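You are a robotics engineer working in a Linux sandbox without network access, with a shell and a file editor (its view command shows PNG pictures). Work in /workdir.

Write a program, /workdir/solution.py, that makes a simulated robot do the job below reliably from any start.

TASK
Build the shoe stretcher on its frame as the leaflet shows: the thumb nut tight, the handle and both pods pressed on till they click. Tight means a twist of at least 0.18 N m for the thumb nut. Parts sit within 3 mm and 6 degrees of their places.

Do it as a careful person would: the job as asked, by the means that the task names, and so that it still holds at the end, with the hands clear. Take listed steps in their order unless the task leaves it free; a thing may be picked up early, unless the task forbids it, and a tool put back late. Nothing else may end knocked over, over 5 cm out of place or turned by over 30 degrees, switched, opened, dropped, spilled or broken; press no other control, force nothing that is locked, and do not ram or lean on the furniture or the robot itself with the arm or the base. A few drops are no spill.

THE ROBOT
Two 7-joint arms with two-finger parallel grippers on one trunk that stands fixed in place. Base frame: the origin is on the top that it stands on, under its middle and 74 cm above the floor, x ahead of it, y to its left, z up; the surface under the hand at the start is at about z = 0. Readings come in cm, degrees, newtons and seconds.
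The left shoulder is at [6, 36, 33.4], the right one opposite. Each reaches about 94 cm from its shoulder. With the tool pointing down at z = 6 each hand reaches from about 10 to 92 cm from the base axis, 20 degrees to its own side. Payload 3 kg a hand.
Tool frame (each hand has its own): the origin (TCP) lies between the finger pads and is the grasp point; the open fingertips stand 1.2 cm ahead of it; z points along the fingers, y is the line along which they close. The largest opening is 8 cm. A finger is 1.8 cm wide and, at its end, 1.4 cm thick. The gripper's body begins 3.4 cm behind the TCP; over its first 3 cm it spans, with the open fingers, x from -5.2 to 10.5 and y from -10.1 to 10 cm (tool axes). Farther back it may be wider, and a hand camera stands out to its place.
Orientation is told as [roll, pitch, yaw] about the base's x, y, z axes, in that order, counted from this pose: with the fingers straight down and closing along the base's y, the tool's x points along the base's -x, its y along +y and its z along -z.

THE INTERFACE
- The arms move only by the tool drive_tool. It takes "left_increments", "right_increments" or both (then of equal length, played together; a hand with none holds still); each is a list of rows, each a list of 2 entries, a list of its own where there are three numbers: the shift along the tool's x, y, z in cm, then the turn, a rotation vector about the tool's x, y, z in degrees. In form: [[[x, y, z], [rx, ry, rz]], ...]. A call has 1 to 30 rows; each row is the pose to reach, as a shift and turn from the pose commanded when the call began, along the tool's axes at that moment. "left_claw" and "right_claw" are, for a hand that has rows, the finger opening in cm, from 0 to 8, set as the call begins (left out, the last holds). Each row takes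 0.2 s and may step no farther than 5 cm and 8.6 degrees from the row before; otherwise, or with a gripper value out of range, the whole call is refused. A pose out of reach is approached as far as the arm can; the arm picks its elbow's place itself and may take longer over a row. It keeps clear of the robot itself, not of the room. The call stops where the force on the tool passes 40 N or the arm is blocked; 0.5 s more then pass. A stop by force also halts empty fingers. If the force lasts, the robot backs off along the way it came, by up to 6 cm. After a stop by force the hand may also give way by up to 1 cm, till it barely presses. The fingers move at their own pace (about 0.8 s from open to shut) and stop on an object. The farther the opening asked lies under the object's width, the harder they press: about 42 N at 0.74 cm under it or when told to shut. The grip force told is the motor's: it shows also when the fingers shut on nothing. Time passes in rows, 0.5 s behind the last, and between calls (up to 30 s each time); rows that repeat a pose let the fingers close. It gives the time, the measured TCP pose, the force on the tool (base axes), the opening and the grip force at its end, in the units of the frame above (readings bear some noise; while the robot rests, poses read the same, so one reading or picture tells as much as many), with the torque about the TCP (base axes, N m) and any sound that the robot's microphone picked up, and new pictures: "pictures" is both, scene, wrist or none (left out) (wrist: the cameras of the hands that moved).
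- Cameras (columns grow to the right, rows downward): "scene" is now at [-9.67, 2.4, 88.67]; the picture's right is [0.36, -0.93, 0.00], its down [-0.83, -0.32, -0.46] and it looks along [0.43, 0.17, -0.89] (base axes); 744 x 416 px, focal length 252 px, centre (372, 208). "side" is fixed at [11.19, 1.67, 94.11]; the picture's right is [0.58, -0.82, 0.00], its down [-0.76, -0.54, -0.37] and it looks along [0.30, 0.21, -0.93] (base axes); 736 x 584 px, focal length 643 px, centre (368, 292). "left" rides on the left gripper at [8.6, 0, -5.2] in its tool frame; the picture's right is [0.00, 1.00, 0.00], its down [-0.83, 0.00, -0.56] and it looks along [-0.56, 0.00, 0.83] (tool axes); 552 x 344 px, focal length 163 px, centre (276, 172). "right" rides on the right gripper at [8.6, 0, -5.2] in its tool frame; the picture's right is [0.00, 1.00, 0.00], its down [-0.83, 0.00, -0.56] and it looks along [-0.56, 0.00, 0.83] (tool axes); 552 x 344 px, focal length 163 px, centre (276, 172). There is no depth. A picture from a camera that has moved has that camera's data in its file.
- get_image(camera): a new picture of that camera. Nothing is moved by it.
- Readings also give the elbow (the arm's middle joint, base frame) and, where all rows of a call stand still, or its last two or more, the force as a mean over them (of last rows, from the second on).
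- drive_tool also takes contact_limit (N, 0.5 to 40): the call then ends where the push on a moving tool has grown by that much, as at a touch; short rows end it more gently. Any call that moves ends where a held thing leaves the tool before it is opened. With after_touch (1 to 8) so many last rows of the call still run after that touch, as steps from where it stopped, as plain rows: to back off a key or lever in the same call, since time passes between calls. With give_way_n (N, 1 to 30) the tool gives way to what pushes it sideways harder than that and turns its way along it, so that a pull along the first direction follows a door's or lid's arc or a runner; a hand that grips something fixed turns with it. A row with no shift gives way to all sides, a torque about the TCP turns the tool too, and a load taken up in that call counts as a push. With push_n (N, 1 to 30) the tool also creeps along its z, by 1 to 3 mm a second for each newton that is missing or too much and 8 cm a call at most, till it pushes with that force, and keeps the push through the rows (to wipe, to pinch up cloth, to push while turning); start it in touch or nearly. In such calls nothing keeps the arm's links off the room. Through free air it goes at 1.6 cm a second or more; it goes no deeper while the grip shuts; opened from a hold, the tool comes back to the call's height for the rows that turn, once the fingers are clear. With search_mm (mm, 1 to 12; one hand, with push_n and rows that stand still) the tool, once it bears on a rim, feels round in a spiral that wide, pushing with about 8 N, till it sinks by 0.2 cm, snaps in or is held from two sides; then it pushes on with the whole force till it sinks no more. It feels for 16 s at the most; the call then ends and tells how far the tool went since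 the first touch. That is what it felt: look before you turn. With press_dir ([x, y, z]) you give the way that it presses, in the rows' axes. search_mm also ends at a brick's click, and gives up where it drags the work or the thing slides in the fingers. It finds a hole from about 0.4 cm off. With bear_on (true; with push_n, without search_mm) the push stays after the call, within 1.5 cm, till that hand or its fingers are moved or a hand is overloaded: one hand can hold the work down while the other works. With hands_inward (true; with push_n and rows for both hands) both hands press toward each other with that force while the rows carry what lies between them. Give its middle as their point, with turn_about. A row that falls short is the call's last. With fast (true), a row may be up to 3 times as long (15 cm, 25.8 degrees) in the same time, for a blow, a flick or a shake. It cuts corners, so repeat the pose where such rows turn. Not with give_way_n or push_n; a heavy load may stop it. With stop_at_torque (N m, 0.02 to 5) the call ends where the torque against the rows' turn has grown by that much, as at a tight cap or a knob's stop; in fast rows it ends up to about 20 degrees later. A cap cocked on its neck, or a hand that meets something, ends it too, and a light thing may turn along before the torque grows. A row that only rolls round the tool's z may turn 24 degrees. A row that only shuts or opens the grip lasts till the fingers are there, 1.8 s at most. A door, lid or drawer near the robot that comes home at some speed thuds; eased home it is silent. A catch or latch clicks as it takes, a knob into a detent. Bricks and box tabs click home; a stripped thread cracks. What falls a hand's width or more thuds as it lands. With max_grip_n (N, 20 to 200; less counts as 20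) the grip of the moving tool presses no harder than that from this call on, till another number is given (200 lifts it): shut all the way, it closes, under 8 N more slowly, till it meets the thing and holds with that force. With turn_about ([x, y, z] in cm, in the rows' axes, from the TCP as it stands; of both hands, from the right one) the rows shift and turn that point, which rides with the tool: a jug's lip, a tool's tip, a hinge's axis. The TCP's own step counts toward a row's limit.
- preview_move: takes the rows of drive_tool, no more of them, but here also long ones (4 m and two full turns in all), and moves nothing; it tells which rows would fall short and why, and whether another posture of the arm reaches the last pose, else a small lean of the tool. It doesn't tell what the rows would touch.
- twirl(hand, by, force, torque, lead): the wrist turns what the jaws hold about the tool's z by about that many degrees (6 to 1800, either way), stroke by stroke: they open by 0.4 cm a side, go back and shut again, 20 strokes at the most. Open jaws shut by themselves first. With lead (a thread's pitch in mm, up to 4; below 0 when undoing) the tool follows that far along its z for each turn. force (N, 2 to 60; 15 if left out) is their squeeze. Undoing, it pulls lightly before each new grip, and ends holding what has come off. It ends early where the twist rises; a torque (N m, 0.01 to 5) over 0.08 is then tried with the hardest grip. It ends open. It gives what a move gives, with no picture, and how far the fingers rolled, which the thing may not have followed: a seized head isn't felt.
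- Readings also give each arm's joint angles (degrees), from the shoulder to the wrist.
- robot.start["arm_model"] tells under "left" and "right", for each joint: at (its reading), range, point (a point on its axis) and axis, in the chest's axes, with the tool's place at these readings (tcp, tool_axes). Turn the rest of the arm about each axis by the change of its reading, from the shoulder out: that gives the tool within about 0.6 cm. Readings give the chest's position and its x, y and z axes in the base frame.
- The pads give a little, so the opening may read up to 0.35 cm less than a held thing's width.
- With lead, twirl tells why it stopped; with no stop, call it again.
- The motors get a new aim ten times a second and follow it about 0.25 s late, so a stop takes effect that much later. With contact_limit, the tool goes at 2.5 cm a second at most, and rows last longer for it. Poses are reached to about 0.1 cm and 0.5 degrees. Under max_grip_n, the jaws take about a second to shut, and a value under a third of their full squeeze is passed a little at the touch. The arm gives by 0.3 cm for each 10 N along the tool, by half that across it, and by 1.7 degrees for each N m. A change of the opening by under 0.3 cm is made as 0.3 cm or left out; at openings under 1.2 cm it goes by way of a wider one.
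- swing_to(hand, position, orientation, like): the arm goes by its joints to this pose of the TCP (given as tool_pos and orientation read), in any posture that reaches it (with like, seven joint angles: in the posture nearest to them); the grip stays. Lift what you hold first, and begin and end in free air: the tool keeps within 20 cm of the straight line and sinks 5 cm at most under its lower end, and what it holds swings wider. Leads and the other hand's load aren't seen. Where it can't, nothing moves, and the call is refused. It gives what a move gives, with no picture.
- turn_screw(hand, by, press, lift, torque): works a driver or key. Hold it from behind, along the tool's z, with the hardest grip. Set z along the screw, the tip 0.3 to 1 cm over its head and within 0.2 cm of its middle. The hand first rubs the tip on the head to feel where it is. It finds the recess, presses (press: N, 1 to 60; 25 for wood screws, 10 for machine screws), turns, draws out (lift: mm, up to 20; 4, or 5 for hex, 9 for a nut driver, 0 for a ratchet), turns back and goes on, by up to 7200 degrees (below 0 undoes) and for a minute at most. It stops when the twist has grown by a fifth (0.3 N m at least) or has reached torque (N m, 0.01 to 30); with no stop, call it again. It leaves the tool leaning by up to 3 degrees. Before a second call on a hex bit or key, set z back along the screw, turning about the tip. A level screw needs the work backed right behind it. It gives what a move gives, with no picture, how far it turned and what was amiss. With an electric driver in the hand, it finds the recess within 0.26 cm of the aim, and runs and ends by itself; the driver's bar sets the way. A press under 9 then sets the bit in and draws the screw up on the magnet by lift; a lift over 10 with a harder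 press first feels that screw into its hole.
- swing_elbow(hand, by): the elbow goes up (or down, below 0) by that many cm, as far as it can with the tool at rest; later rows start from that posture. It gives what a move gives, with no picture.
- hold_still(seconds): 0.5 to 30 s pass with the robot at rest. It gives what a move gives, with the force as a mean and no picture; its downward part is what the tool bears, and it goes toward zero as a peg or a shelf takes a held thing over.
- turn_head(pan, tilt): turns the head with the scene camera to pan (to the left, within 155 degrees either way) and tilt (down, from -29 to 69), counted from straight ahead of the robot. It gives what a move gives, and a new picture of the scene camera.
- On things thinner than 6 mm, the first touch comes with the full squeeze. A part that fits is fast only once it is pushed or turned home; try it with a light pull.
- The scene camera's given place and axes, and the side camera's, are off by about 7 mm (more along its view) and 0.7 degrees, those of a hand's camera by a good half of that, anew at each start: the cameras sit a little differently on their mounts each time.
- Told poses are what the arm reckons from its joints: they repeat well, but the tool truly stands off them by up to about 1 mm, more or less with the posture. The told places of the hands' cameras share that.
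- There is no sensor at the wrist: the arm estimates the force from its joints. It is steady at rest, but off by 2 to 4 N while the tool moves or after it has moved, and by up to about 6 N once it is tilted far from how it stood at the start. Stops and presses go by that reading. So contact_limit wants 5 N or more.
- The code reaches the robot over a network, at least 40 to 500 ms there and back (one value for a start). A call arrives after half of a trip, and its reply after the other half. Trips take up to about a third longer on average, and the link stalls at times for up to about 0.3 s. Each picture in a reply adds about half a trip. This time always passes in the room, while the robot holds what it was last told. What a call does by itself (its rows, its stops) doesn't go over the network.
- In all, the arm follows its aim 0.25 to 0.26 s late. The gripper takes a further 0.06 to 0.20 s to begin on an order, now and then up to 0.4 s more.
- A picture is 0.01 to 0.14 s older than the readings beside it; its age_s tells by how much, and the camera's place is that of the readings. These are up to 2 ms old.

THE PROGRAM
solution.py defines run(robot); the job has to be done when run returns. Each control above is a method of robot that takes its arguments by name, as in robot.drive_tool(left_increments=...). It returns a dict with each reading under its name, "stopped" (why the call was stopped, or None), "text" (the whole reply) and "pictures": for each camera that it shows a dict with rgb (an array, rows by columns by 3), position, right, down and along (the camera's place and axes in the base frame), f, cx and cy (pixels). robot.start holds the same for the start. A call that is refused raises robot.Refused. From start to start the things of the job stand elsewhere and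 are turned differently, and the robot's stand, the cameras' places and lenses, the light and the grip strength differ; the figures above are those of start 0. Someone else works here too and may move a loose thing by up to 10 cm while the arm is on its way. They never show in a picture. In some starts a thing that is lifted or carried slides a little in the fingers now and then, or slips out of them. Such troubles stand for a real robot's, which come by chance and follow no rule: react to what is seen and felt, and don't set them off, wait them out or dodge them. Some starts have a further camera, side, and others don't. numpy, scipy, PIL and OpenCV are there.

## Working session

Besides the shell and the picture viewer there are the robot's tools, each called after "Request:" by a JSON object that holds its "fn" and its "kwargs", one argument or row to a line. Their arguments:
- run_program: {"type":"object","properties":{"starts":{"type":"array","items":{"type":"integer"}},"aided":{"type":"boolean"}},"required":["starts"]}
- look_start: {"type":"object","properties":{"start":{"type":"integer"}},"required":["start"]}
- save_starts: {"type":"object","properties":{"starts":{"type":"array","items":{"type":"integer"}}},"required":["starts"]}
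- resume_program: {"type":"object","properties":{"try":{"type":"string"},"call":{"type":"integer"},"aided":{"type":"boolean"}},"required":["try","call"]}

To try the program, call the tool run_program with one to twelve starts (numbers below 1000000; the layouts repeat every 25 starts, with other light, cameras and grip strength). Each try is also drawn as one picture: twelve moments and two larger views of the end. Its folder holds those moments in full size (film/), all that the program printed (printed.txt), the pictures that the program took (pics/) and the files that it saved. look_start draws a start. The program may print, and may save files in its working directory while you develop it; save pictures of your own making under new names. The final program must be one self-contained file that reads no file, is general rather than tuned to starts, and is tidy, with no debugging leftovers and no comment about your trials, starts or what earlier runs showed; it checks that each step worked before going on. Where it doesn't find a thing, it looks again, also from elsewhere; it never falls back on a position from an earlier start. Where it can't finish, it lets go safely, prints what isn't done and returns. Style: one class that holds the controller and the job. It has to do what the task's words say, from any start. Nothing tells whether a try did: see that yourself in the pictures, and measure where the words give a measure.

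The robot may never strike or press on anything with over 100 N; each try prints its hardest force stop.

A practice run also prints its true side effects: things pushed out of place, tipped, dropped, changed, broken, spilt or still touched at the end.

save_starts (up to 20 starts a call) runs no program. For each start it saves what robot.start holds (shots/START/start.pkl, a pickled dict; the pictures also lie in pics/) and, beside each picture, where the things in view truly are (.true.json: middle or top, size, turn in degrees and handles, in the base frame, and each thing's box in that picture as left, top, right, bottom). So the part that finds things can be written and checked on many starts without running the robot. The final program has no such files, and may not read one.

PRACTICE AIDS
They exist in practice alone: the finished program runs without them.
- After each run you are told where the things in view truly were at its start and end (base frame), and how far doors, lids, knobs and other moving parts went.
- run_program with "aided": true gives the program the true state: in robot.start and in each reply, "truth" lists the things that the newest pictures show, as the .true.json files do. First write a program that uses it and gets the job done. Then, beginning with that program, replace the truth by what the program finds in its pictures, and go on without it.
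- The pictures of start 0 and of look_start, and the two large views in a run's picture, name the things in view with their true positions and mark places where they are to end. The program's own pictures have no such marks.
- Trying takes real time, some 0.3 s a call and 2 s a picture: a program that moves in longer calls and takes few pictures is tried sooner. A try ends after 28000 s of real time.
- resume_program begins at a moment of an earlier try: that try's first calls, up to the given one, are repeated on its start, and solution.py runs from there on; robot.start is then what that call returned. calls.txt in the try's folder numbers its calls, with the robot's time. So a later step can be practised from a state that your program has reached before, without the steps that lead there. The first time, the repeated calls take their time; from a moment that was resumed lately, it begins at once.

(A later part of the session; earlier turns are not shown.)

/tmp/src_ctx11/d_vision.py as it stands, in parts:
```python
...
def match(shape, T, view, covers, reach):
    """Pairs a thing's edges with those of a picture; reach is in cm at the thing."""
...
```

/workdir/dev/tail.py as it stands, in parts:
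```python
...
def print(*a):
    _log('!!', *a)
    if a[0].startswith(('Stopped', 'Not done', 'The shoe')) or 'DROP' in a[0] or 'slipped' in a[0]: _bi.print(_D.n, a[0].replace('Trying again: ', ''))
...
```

View /workdir/pics/look.png

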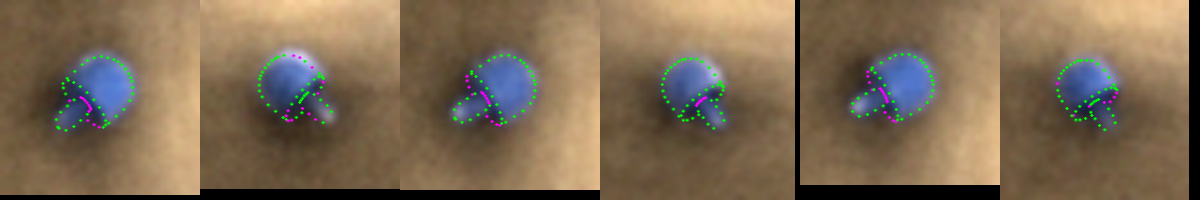

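```bash
cd /workdir; export OMP_NUM_THREADS=1; python - <<'E'
import re,glob
for f in sorted(glob.glob('runs/03[1-9]_*/log.txt')):
    rows=[]
    for l in open(f):
        m=re.match(r'\s*(\d+)\s+\d+ SEE (\w+ pod) (\S+) \[(.*?)\] hd (\S+) up \[(.*?)\] (\d+)',l)
        if m:
            up=float(m[6].split()[0]); rows.append((int(m[1]),m[2][0],float(m[3]),up,int(m[7])))
    best={}
    for n,p,s,up,k in rows:
        if (n,p) not in best or s>best[n,p][0]: best[n,p]=(s,up,k)
    odd=[(n,p) for (n,p),(s,up,k) in best.items() if abs(up)>.25 and s>1.7 and up>-.98]
    for p in {p for n,p in odd}:
        print(f.split('/')[1],p,' '.join('%d:%.2f/%s/%d'%(n,s,'%.1f'%up if abs(up)>.25 else '_',k) for (n,q),(s,up,k) in best.items() if q==p)[:200])
E
```

```text
031_start56 w 35:1.65/1.0/13 66:1.69/-1.0/9 91:1.72/-0.6/9 271:1.41/-0.6/1 314:1.18/_/2 317:1.15/0.7/3 319:1.31/1.0/4 347:1.52/1.0/13 354:1.88/_/2 357:2.32/_/1
031_start59 b 34:1.94/0.7/13
031_start64 w 35:2.21/_/13 38:2.26/_/1 47:2.08/_/2 50:2.18/_/1 59:2.05/_/2 63:2.18/_/1 72:2.08/_/2 75:2.16/_/1 326:2.02/_/10 332:1.71/0.8/2 336:2.13/_/2 344:2.15/_/2 348:2.16/_/2 352:2.05/_/2 356:1.63/_/2 365:1.81/
031_start66 b 34:2.03/0.8/13 313:2.01/0.9/1 315:2.10/0.9/1 331:2.08/0.8/2 333:2.03/1.0/1 337:1.97/0.9/1 343:1.97/_/2 346:2.39/_/1
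031_start74 b 21:2.10/0.8/9
033_start200 b 35:1.96/_/13 37:2.10/_/1 369:2.45/_/1 384:2.32/1.0/2 387:2.26/_/1 389:2.29/1.0/1 400:1.70/1.0/1 424:2.12/_/2 435:2.27/_/1
033_start201 b 34:2.32/_/13 359:2.45/_/1 370:2.19/0.8/2 377:2.12/0.7/1 384:2.36/_/1 388:2.27/_/1
033_start202 b 34:2.18/_/13 459:2.20/_/1 473:2.35/_/1 484:2.17/0.7/2 486:2.29/1.0/1 494:2.35/1.0/1 510:2.13/0.8/2 512:2.37/_/1 515:2.31/_/1
033_start204 b 34:2.14/_/13 117:2.06/_/2 366:2.25/_/1 379:2.16/_/2 382:2.20/_/1 393:2.01/_/2 395:2.01/_/1 411:2.26/0.5/1 421:2.28/0.5/1 441:2.42/_/1 452:2.27/_/2 461:2.27/_/1 481:2.48/_/1
033_start205 b 35:1.99/0.9/13
033_start211 w 34:2.23/_/13 331:2.03/_/1 342:2.20/1.0/2 344:2.25/1.0/1 362:1.97/_/2 371:1.80/_/1
033_start211 b 34:2.25/_/13 397:2.44/_/1 414:2.41/_/1 425:2.16/0.8/2 436:2.37/_/1 443:2.27/_/1
034_start300 b 34:1.84/_/13 36:2.01/0.7/1 41:2.28/_/1 45:2.37/_/1 313:2.19/_/1 321:2.32/_/2 329:2.37/_/1 383:2.21/_/2 385:2.15/_/1 399:2.41/_/1
034_start303 b 34:2.20/_/13 51:2.15/0.8/2 271:2.45/_/1 277:2.49/_/1
034_start305 b 35:2.05/_/13 286:2.34/_/1 306:1.31/_/1 311:2.09/0.8/2 314:2.37/_/1 321:2.46/_/1
034_start311 b 37:2.29/_/13 340:0.70/0.6/1 345:2.09/_/2 347:1.82/_/1 357:2.00/_/2 359:1.83/_/1 369:1.15/1.0/2 371:1.15/1.0/3 374:1.16/1.0/4 395:2.18/_/12 398:2.07/_/1 411:1.18/1.0/2 416:1.59/0.6/3 419:1.12/1.0/4 437
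035_start316 b 34:1.58/0.7/13 43:1.91/0.9/2 325:2.36/_/1 328:2.15/_/1 344:2.14/_/1 355:1.88/_/2 359:2.09/_/1
035_start320 b 35:1.69/0.8/13 48:1.88/0.9/2 261:2.32/_/1 264:2.00/_/1 278:2.24/_/1
037_start420 b 35:1.82/0.7/13 275:2.17/0.8/1 278:2.03/0.7/1 280:2.19/_/1 283:2.09/_/1 297:2.25/_/1
038_start403 b 34:1.90/_/13 51:2.12/0.8/2 286:2.34/_/1 293:2.28/_/1 311:1.81/-1.0/2 332:1.95/-1.0/2 336:2.15/-1.0/2 357:2.23/-1.0/2 362:2.08/-1.0/2 383:1.75/-1.0/2 387:1.71/-1.0/2 408:1.91/-1.0/2 412:2.19/-1.0/2 433
039_start403 b 34:1.93/_/13 51:2.15/0.9/2
039_start513 b 32:2.03/0.7/13 315:1.74/0.8/2 326:1.75/0.8/2 337:1.79/0.8/2 347:1.68/0.8/2 350:1.89/-1.0/3 352:2.09/_/1 355:2.44/_/1 375:1.94/_/1 397:2.37/_/1
039_start520 w 36:2.25/_/13 232:1.82/_/1 237:2.15/_/2 240:1.84/0.8/1 242:2.39/_/1 244:2.33/_/1 257:2.09/_/2 260:2.13/_/1 275:2.10/_/1
```

```bash
cd /workdir; ls; wc -l src/*; cat mk.sh
```

```text
__pycache__
dev
mk.sh
pics
runs
shots
solution.py
src
start0
t_truth.py
   102 src/a_math.py
   172 src/b_shapes.py
    73 src/c_arm.py
   323 src/d_vision.py
   114 src/e_parts.py
   460 src/f_plan.py
   178 src/g_see.py
   586 src/h_job.py
  2008 total
#!/bin/bash
# mk.sh [dev [extra]] : builds solution.py
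cd /workdir; cat src/[a-y]_*.py > solution.py
[ -n "$1" ] && cat dev/tail.py $2 >> solution.py
python -m py_compile solution.py && wc -l solution.py
```

```bash
cd /workdir; cat src/h_job.py
```

```text
# ---------------------------------------------------------------- the robot at work

SURVEY = ((-16, -2, 19, 0), (2, -2, 14, 0), (24, -2, 19, 0), (29, -1, 19, -90), (3, -1, 14, -90), (-15, -1, 19, -90),
          (-14, -4, 19, -179), (0, 1, 14, -179), (22, -1, 19, -179))
SWEEP = ((0.2, 0.2), (0.2, 0.5), (0.2, 0.8), (0.5, 0.8), (0.8, 0.8), (0.75, 0.5), (0.8, 0.2), (0.5, 0.2))
PROBES = ((0, 0), (0, 0), (0.17, 0), (-0.17, 0), (0, 0.17), (0, -0.17))
SEATED = 0.22
SHOWN = 0.37
TIGHT = 0.18
TWIST = 0.3


class Fitter:
    """Drives the arms through the job, one at a time. A step that goes wrong raises RuntimeError and is tried afresh."""

    def __init__(self, robot):
        self.robot, self.state = robot, robot.start
        self.troubles = (RuntimeError, robot.Refused)
        self.arms = [arm_of(robot.start, hand) for hand in ("left", "right")]
        self.world = {}
        self.lost, self.stuck, self.fast = set(PARTS), set(), set()
        self.leads = {}
        self.mounted = []
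        self.task, self.held = None, None
        self.misses, self.doubts = Counter(), Counter()
        self.rng = np.random.default_rng(0)

    # ------------------------------------------------------------ moving

    def reading(self, key):
        return self.state[f"{self.arm.hand}_{key}"]

    @property
    def tool(self):
        return tool_pose(self.reading("tool_pos"), *self.reading("orientation"))

    @property
    def joints(self):
        return np.array([self.reading("joint angles")], float)

    @property
    def opening(self):
        return self.reading("opening")

    @property
    def load(self):
        return carry(self.held.pose, SHAPES[self.held.name].hull) if self.held else NO_LOAD

    def ground(self):
        return terrain(self.world, [self.held.name] if self.held else [])

    def listen(self, reply):
        """A click tells that the part being worked on has gone home."""
        if self.task in CLICKING and any(word in str(reply.get("heard")) for word in ("snap", "click")):
            self.fast.add(self.task)

    def note(self, state):
        """Takes in the reply to a move and notices a part that has slipped."""
        self.state = state
        self.listen(state)
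        if self.held and (self.opening < 0.3 or "left the tool" in (state["stopped"] or "")):
            name = self.held.name
            self.world[name], self.held = self.tool @ self.held.pose, None
            self.lost.add(name)
            raise RuntimeError(f"the {name} slipped out of the fingers")

    def drive(self, path, opening=None, **options):
        """Plays poses as rows and tells whether all of them were played."""
        if opening is not None:
            options[f"{self.arm.hand}_claw"] = float(np.clip(opening, 0, 8))
        for first in range(0, len(path), 20):
            rows = [step_of(inv(self.tool) @ T).reshape(2, 3).tolist() for T in path[first:first + 20]]
            self.note(self.robot.drive_tool(**{f"{self.arm.hand}_increments": rows}, **options))
            if self.state["stopped"] or any("out of reach" in key for key in self.state):
                return False
        return True

    def move(self, *goals, **options):
        """Goes through free air and tells whether the arm got there."""
        arrived = self.drive(through(self.tool, *goals), **options)
        if "passed its limit" in (self.state["stopped"] or ""):
            raise RuntimeError("the hand ran into something")
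        return arrived

    def ease(self, goal, force=8, step=0.35):
        """Moves gently, creeping over the last of the way, and stops at a touch."""
        path = [self.tool, *line(self.tool, goal, step, 2)]
        return self.drive(path[1:-2] + line(path[-3:][0], goal, 0.12, 2), contact_limit=force)

    def set_fingers(self, opening):
        self.drive([self.tool], opening)

    def travel(self, goal, ahead=(), opening=None, hint=np.zeros((0, 7))):
        """Goes to a pose clear of everything, in a posture from which the poses ahead can be followed."""
        ground = self.ground()
        for _ in range(3):
            now = leeway(self.arm, ground, self.joints)[0]
            for way in ways(ground, self.tool, goal, max(self.opening, opening or 0), self.load):
                least, joints = follow(self.arm, ground, self.joints, through(self.tool, *way, goal))
                if least[0] > min(0, now - 0.2) and follow(self.arm, ground, joints, ahead)[0] > 0:
                    if way[0][2, 3] > self.tool[2, 3] + 0.3:
                        self.move(way[0])
                    if self.move(*way[1:], goal, opening=opening):
                        return
                    break
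            if not self.swing(ground, *arrivals(self.arm, ground, goal, ahead, hint)):
                break
            if self.move(*way_out(self.arm, ground, goal, self.load)[::-1], goal, opening=opening):
                return
        raise RuntimeError("no way to a pose was found")

    def swing(self, ground, ends, leeways):
        """Swings the arm, high over the table, into one of some postures; tells whether it got there."""
        for tried in range(min(len(ends) + 1, 4) if len(ends) else 0):
            self.drive(way_out(self.arm, ground, self.tool, self.load))
            for stops in islice(swings(self.arm, ground, self.joints[0], ends, leeways), tried, tried + 1):
                with suppress(self.robot.Refused):
                    for joints, tool in zip(stops, forward(self.arm, stops)[0]):
                        angles = Rotation.from_matrix((tool @ DOWN)[:3, :3]).as_euler("xyz", degrees=True)
                        self.note(self.robot.swing_to(hand=self.arm.hand, position=tool[:3, 3].tolist(),
                                                      orientation=angles.tolist(), like=joints.tolist()))
                    return True
        return False

    def park(self):
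        parked = np.array([PARKED[self.arm.hand]], float)
        if not self.swing(self.ground(), parked, np.zeros(1)):
            self.travel(forward(self.arm, parked)[0][0])

    def use(self, arm):
        if arm is not self.arm:
            self.park()
            self.arm = arm

    def visit(self, goals, onward, opening):
        """Takes an arm to one of some poses, from which it can go on by a shift; gives that pose."""
        ground = self.ground()
        for arm in sorted(self.arms, key=lambda arm: arm is not self.arm):
            costs = cramp(arm, ground, goals, opening, opening) + turns_between(self.tool[None], goals)[0] / 45 + goals[:, 2, 3] / 2
            for goal in goals[np.argsort(costs)[:min(np.isfinite(costs).sum(), 5)]]:
                ahead = through(goal, shifted(goal, onward))
                if len(arrivals(arm, ground, goal, ahead, self.joints)[0]):
                    with suppress(RuntimeError):
                        self.use(arm)
                        self.travel(goal, ahead, opening)
                        return goal
        raise RuntimeError("no arm gets to a place")

    # ------------------------------------------------------------ looking

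    def look(self):
        reply = self.robot.get_image(camera=self.arm.hand)
        self.listen(reply)
        return make_view(reply["pictures"][self.arm.hand], self.tool, self.opening, self.arm.mount)

    def peek(self, place, yaws):
        """A list with a picture of a place, taken with one of some headings of the hand; empty if no arm gets there."""
        with suppress(RuntimeError):
            self.visit(lookouts(self.ground(), place, yaws), 0 * UP, 8)
            return [self.look()]
        return []

    def place(self, name, T):
        """Notes where a thing is. If it lies on its holder, that and the other part on it have come along."""
        before, self.world[name] = self.world.get(name, T), T
        self.lost.discard(name)
        if on_holder(name, self.world):
            holder, choices = HOLDERS[name][0], holders_under(name, T)
            old = self.world.get(holder, choices[0])
            self.world[holder] = min(choices, key=lambda H: apart(H, old)[1])
            for other in mates(name, self.world) if apart(before, T)[0] > 0.8 else ():
                self.world[other] = self.world[holder] @ inv(old) @ self.world[other]

    def search(self, name, views, area, hints=(), tries=(0,), leniency=0):
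        """Looks for a thing in an area of the pictures, once for each looseness. A doubtful match is kept as a lead."""
        others, fits = {other: T for other, T in self.world.items() if other not in self.lost}, []
        hints = [*hints] + [H @ pose((HOLDERS[name][1], 0, 0)) @ PARTS[name].stances[0]
                            for other in mates(name, others) for H in holders_under(other, others[other])]
        for loose in tries:
            fits.append(best_in(name, stance_groups(name, name in self.world, loose), views, area, others, loose, self.rng, hints))
            if fits[-1][0] > FOUND:
                break
        score, self.leads[name] = max(fits, key=lambda fit: fit[0])
        if score > FOUND - leniency:
            self.place(name, self.leads.pop(name))
        return name not in self.leads

    def bench(self):
        return self.world["frame"][:2, 3] + ((-30, -27), (29, 38))

    def survey(self):
        """Finds the frame, sets the cameras right by it and finds the parts round it."""
        left, right = self.arms
        self.arm = right
        self.move(at_height(self.tool, 36), forward(right, np.array([PARKED["right"]]))[0][0])
        self.arm = left
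        for (x, leniency), y in product(((36, 0), (42, 0.1), (31, 0.2)), (22, 45, 0)):
            self.move(tool_pose((x, y, 32)))
            if self.search("frame", [self.look()], ((15, y - 42), (55, y + 42)), leniency=leniency):
                break
        else:
            raise RuntimeError("the frame was not found")
        views = []
        for dy, dx, z, yaw in SURVEY:
            x, y = self.world["frame"][:2, 3] + (dx, dy)
            self.move(tool_pose((x, y, z), yaw=max(yaw, np.degrees(np.arctan2(y - 36, x - 6)) - 200)))
            views.append(self.look())
        _, self.world["frame"], left.mount = calibrate(self.world["frame"], views, left.mount, self.rng)
        views += self.calibrate_right()
        for name in ("spindle", "wheel", "handle", "yoke", *HALVES, "heel", "nut", *SOCKETS):
            self.search(name, views, self.bench(), tries=(0, 0, 0))

    def calibrate_right(self):
        """Sets the right hand's camera right and gives its pictures. That arm stays unused if it can't see the frame well."""
        frame, right, views = self.world["frame"], self.arms.pop(), []
        if norm(frame[:2, 3] - right.base) < 75:
            self.use(right)
            for yaw in (-90, 0, 90, 170):
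                with suppress(RuntimeError):
                    self.travel(tool_pose((*frame[:2, 3] - (0, 3), 15), yaw=yaw))
                    views.append(self.look())
        if len(views) > 2:
            fit, _, right.mount = calibrate(frame, views, right.mount, self.rng)
            if fit > 0.55:
                self.arms.append(right)
                return views
        self.use(self.arms[0])
        return []

    def find(self, name):
        """Looks for a part from several sides of the place where it seemed to be, and then all over the bench."""
        views, lead = [], self.leads.pop(name, self.world.get(name))
        centre, hints = carry(lead, SHAPES[name].centre), [lead]
        seat = nearest_seat(name, lead, self.world["frame"])
        for yaw in heading(self.tool @ DOWN) + np.array([0, -90, 90, 180]):
            for view in self.peek(centre, yaw + np.array([0, -30, 30])):
                views.append(view)
                if norm((seat[:3, 3] - centre)[:2]) < 8:
                    hints.append(seated_seen(name, seat, self.world, view)[1])
                if len(views) > 1 and self.search(name, views, (centre - 13, centre + 13), hints, [int(len(views) > 2)]):
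                    return
        low, high = self.bench()
        for shares in SWEEP:
            views += self.peek(np.r_[low + (high - low) * self.rng.normal(shares, 0.04), 0], np.arange(0, 360, 45))
        hints.append(self.leads.get(name, lead))
        if not self.search(name, views, self.bench(), hints, (0, 0, 0, 1, 1), 0.08 * min(self.doubts[name], 4)):
            self.doubts[name] += 1
            raise RuntimeError(f"the {name} was not found")

    def measure(self):
        """The pose of the held part and that of its seat, both from one picture."""
        held, view = self.held, self.look()
        held.support, self.world[held.name] = held_seen(held.name, self.tool @ held.pose, self.world, view)
        held.pose = inv(self.tool) @ self.world[held.name]
        frame = assembly_seen(self.world, self.mounted, view)
        return self.world[held.name], nearest_seat(held.name, self.world[held.name], frame)

    def track(self, view):
        """The frame's pose in a picture. It has play in its tray, so its place and that of all on it are kept up."""
        frame = assembly_seen(self.world, self.mounted, view)
        level = at_height(pose(frame[:3, 3], yaw=heading(frame)), 0)
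        motion = self.world["frame"] @ nudge(step_of(inv(self.world["frame"]) @ level) / 2) @ inv(self.world["frame"])
        self.world.update({other: motion @ self.world[other] for other in ("frame", *self.mounted)})
        return frame

    def check(self, name):
        """How far a part that was let go still is from its seat. The spindle's height shows only from the side."""
        sideways = heading(self.world["frame"]) + np.array([60, 90, 120, -60, -90, -120])
        views = self.peek(carry(self.world[name], PARTS[name].press), sideways) if name == "spindle" else []
        view = views[0] if views else self.look()
        seat = nearest_seat(name, self.world[name], self.track(view))
        score, T = seated_seen(name, seat, self.world, view)
        if score < SHOWN:
            self.lost.add(name)
            raise RuntimeError(f"the {name} does not show on its seat")
        self.world[name] = T
        return lag(name, T, seat, way_of(name, self.world))

    # ------------------------------------------------------------ taking and putting down

    def approach(self, name, move):
        """Hovers over a part and gives the tool pose that meets it, or None if it no longer lies as the move has it.

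        Each such doubt makes the next look less strict, so that views that disagree don't hold up the job.
        """
        hover = backed(move.take)
        self.use(move.arm)
        self.travel(hover, through(hover, move.take) + move.path, move.grip.opening, move.postures)
        seen = still_there(name, self.world, self.look(), 0.15 + 0.08 * self.doubts[name], self.rng)
        if seen is None:
            self.doubts[name] += 1
            self.lost.add(name)
            return None
        self.world[name] = min(seen @ PARTS[name].alike, key=lambda T: apart(T @ move.grip.tool, move.take)[1])
        take = self.world[name] @ move.grip.tool
        shift, turn = apart(take, move.take)
        if shift > 0.6 or turn > 12 + 6 * min(self.doubts[name], 3):
            self.doubts[name] += turn > 12
            return None
        self.move(backed(take, 3))
        return take

    def shove(self, name, move, start):
        slide = move.put[:3, 3] - move.take[:3, 3]
        self.lost.add(name)
        clear = self.ease(start)
        if clear:
            self.ease(shifted(start, slide), 12)
            self.world[name] = move.end
            self.move(shifted(self.tool, -0.4 * unit(slide)))
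        self.back_out()
        if not clear:
            raise RuntimeError(f"the fingers did not get behind the {name}")
        self.lost.update(move.near)
        for other in move.near:
            self.find(other)

    def pick(self, name, grip, take):
        """Takes hold of a part; one that is stuck on the frame is drawn off."""
        if self.ease(take, 10) or apart(self.tool, take)[0] < 0.35:
            self.set_fingers(0)
        if not max(grip.width - 0.7, 0.3) < self.opening < grip.width + grip.play:
            self.set_fingers(grip.opening)
            self.back_out()
            raise RuntimeError(f"the {name} did not come between the fingers")
        _, T = best_fit(name, [take @ grip.holds], self.look(), self.world, (0.15, 0.15, 0.04, 1.5, 1.5, 4), None)
        self.held = Record(name=name, grip=grip, origin=take @ grip.holds, pose=inv(self.tool) @ T)
        if name in self.stuck:
            self.stuck.remove(name)
            self.ease(shifted(self.tool, -way_of(name, self.world) * (PARTS[name].gate + GATE_GAP)), 15)

    def let_go(self, gap):
        name = self.held.name
        self.world[name], self.held = self.tool @ self.held.pose, None
        self.set_fingers(self.opening + gap)

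    def back_out(self):
        self.drive(line(self.tool, backed(self.tool), 1.2, 2))

    def put_down(self, end):
        name = self.held.name
        self.travel(raised(end @ inv(self.held.pose), 2), [end @ inv(self.held.pose)])
        self.measure()
        put = end @ inv(self.held.pose)
        self.move(raised(put, 1))
        self.ease(raised(put, -0.05))
        self.let_go(1.2)
        self.back_out()
        self.world[name] = end

    def put_back(self):
        """Puts the held part down where it was taken or, failing that, on whatever lies under it."""
        with suppress(*self.troubles):
            self.put_down(self.held.origin)
        if self.held:
            self.ease(raised(self.tool, -carry(self.tool, self.load)[:, 2].min()))
            self.let_go(1.2)
            self.back_out()

    # ------------------------------------------------------------ mounting

    def aim(self, name, way, aside):
        """Brings the held part in line with its seat, just before it meets anything; gives its lag.

        Tiny moves stick, so each correction comes with a run-up.
        """
        item = PARTS[name]
        for remaining in range(4, -1, -1):
            T, seat = self.measure()
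            if apart(self.held.pose, self.held.grip.holds)[1] > 20 or self.held.support < SHOWN:
                raise RuntimeError(f"the {name} has turned in the fingers")
            goal = shifted(seat, aside - way * (item.gate + GATE_GAP))
            miss = carry(goal, item.lead) - carry(T, item.lead)
            straight = apart(T, goal)[1] < item.lax
            if not remaining or (straight and norm(np.cross(miss, way)) < 0.07 and abs(miss @ way) < 0.3):
                return lag(name, T, seat, way)
            tool = shifted(self.tool, miss) if straight else goal @ inv(self.held.pose)
            self.move(shifted(tool, -way * RUN_UP), tool)

    def advance(self, name, way, distance, force, step):
        """Moves the held part along its way till it touches; gives its lag."""
        self.ease(shifted(self.tool, way * distance), force, step)
        return lag(name, *self.measure(), way)

    def feel(self, name, way, force, reach):
        """Feels round with the held part till it sinks in; gives its lag."""
        self.push(way, force, search_mm=reach)
        return lag(name, *self.measure(), way)

    def insert(self, name, move):
        """Brings the held part onto its pins or into its hole, and on as far as it goes under a light push."""
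        item, way = PARTS[name], way_of(name, self.world)
        before = shifted(move.put, -way * (item.gate + GATE_GAP + RUN_UP - item.drop))
        self.travel(before, through(before, move.put))
        inside = item.gate - item.entry
        for _ in range(4):
            probe = np.insert(PROBES[self.misses[name] % len(PROBES)], np.abs(item.way).argmax(), 0)
            left = self.aim(name, way, self.world["frame"][:3, :3] @ probe)
            left = self.feel(name, way, 18, 3) if name == "handle" else self.advance(name, way, left - inside, 7, 0.15)
            if inside + 0.25 < left and name in ("heel", "yoke", *SOCKETS):
                left = self.feel(name, way, 10, 4)
            elif inside + 0.25 < left < item.gate - 0.12:
                left = self.advance(name, way, left - inside, 13, 0.15)
            if left < inside + 0.25 or name in self.fast:
                break
            self.misses[name] += 1
            self.move(shifted(self.tool, -way * (item.gate + GATE_GAP + RUN_UP - left)))
        else:
            raise RuntimeError(f"the {name} would not go on")
        for force in (9, 14):
            if left > item.drop + 0.15 and name not in ("nut", *SOCKETS):
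                left = self.advance(name, way, left - item.drop, force, 0.3)

    def shake_down(self, name):
        """Swings a toe half to and fro between the open fingers till it finds its short pin."""
        middle = self.tool
        for reach in (0.5, 0.9):
            if self.check(name) > 0.5:
                for side in (1, -1, 0):
                    self.ease(middle @ pose((0, side * reach, 0)), 7, 0.15)

    def push(self, way, force=30, **options):
        self.drive([self.tool] * 15, push_n=force, press_dir=(way @ self.tool[:3, :3]).tolist(), **options)

    def press(self, name):
        """Presses a part home with the shut fingers."""
        way, seat = way_of(name, self.world), seat_of(name, self.world)
        point = carry(seat, PARTS[name].press) - way * lag(name, self.world[name], seat, way)
        level = abs(way[2]) < 0.5
        touch = point + (0.6 * UP - 0.95 * way if level else 1.2 * UP)
        start = self.visit(np.array([tool_pose(touch - 2 * way, yaw=heading(self.world["frame"]) + yaw)
                                     for yaw in range(0, 360, 180 if level else 30)]), 2.5 * way, 0)
        self.ease(shifted(start, 2.1 * way))
        if name in CLICKING:
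            self.push(way)
        else:
            self.ease(shifted(self.tool, way * PARTS[name].gate), 15, 0.15)
        self.move(start, raised(start, 2))

    def tighten(self):
        """Turns the nut, which is between the fingers, down its stud. The twist counts only with the fingers clear of the pins."""
        seat = seat_of("nut", self.world)[:3, 3]
        for height in (1.4, 1.2, *[1.05] * 6):
            self.note(self.robot.twirl(hand=self.arm.hand, by=720, force=20, torque=TWIST, lead=1.0))
            why = self.state["stopped"] or ""
            twist = TWIST if "torque asked" in why else max(map(float, re.findall(r"([\d.]+) N m", why)), default=0)
            if twist > 1.2 * TIGHT and self.tool[2, 3] > seat[2] + 0.75:
                self.fast.add("nut")
            if "nut" in self.fast or self.opening < 1:
                break
            self.set_fingers(3.7)
            self.move(tool_pose(seat + height * UP, yaw=heading(self.tool @ DOWN)))

    def mount(self, name, move):
        """Mounts the held part and lets go of it."""
        self.insert(name, move)
        if name == "handle" and name not in self.fast:
            self.push(way_of(name, self.world))
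        if name == "nut":
            self.world[name], self.held = self.tool @ self.held.pose, None
            self.tighten()
        elif name in HALVES:
            self.let_go(0.5)
            self.shake_down(name)
        else:
            self.let_go(0.7)
        self.back_out()

    def home(self, name):
        """Whether a part is home: a click tells that, else the picture does, and the nut has to be tight as well."""
        if name in CLICKING and name in self.fast:
            self.track(self.look())
            return True
        return self.check(name) < SEATED and (name in self.fast or name not in ("nut", *CLICKING))

    def finish(self, name):
        """Presses or turns a part that is on its way till it is home."""
        for remaining in range(3, -1, -1):
            if self.home(name):
                self.world[name] = nearest_seat(name, self.world[name], self.world["frame"])
                self.mounted.append(name)
                return
            if remaining and name == "nut":
                grip = PARTS[name].grips[0]
                goal = self.visit(backed(self.world[name] @ PARTS[name].alike @ grip.tool, 4.9), -4.5 * UP, grip.opening)
                self.fast.discard(name)
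                self.ease(backed(goal, -4.5))
                self.tighten()
                self.back_out()
            elif remaining:
                self.press(name)
        self.lost.add(name)
        if name != "nut":
            self.stuck.add(name)
        raise RuntimeError(f"the {name} would not go home")

    # ------------------------------------------------------------ the job

    def carry_out(self, name, move):
        """Shoves a part, or takes it and mounts it or puts it down elsewhere. If that fails, it goes back where it was."""
        try:
            take = self.approach(name, move)
            if take is None:
                print(f"The {name} does not lie where it seemed to.")
            elif move.kind == "shove":
                self.shove(name, move, take)
            elif move.kind == "mount":
                self.pick(name, move.grip, take)
                self.mount(name, move)
            else:
                self.pick(name, move.grip, take)
                self.put_down(move.end)
                if move.kind == "right":
                    self.lost.add(name)
            return take is not None
        except self.troubles:
            self.lost.add(name)
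            move.arm.mishaps.append(move.take)
            if self.held:
                move.arm.mishaps.append(move.put)
                self.put_back()
            raise

    def bring_on(self, name):
        self.task = name
        if name in self.lost:
            self.find(name)
        if not engaged(name, self.world):
            self.stuck.discard(name)
            self.fast.discard(name)
        if name in self.stuck or not engaged(name, self.world):
            move = next_move(self.arms, name, self.world, name in self.stuck)
            if not move:
                self.lost.add(name)
                self.stuck.discard(name)
                raise RuntimeError(f"there is no way to take the {name}")
            if not self.carry_out(name, move) or move.kind != "mount":
                return
        self.finish(name)

    def prepare(self, name):
        """Makes sure of a part's place, and takes a small part out of a place that the assembly would wall in."""
        for _ in range(4):
            try:
                if name in self.lost:
                    self.find(name)
                move = name in ("heel", "nut", *SOCKETS) and early_move(self.arms, name, self.world)
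                if not move or (self.carry_out(name, move) and move.kind == "stage"):
                    return
            except self.troubles as trouble:
                print(f"Trying again: {trouble}.")

    def work(self):
        self.survey()
        for name in sorted(ORDER, key=lambda name: name not in self.lost):
            self.prepare(name)
        for name in ORDER:
            for _ in range(16):
                try:
                    self.bring_on(name)
                except self.troubles as trouble:
                    print(f"Trying again: {trouble}.")
                if name in self.mounted:
                    break
            else:
                raise RuntimeError(f"the {name} could not be mounted")

    def run(self):
        try:
            self.work()
        except self.troubles as trouble:
            print(f"Stopped: {trouble}.")
        with suppress(*self.troubles):
            if self.held:
                self.put_back()
            if "frame" in self.world:
                self.drive(way_out(self.arm, self.ground(), self.tool))
        missing = [name for name in ORDER if name not in self.mounted]
        print(f"Not done: {', '.join(missing)}." if missing else "The shoe stretcher is built.")


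def run(robot):
    Fitter(robot).run()
```

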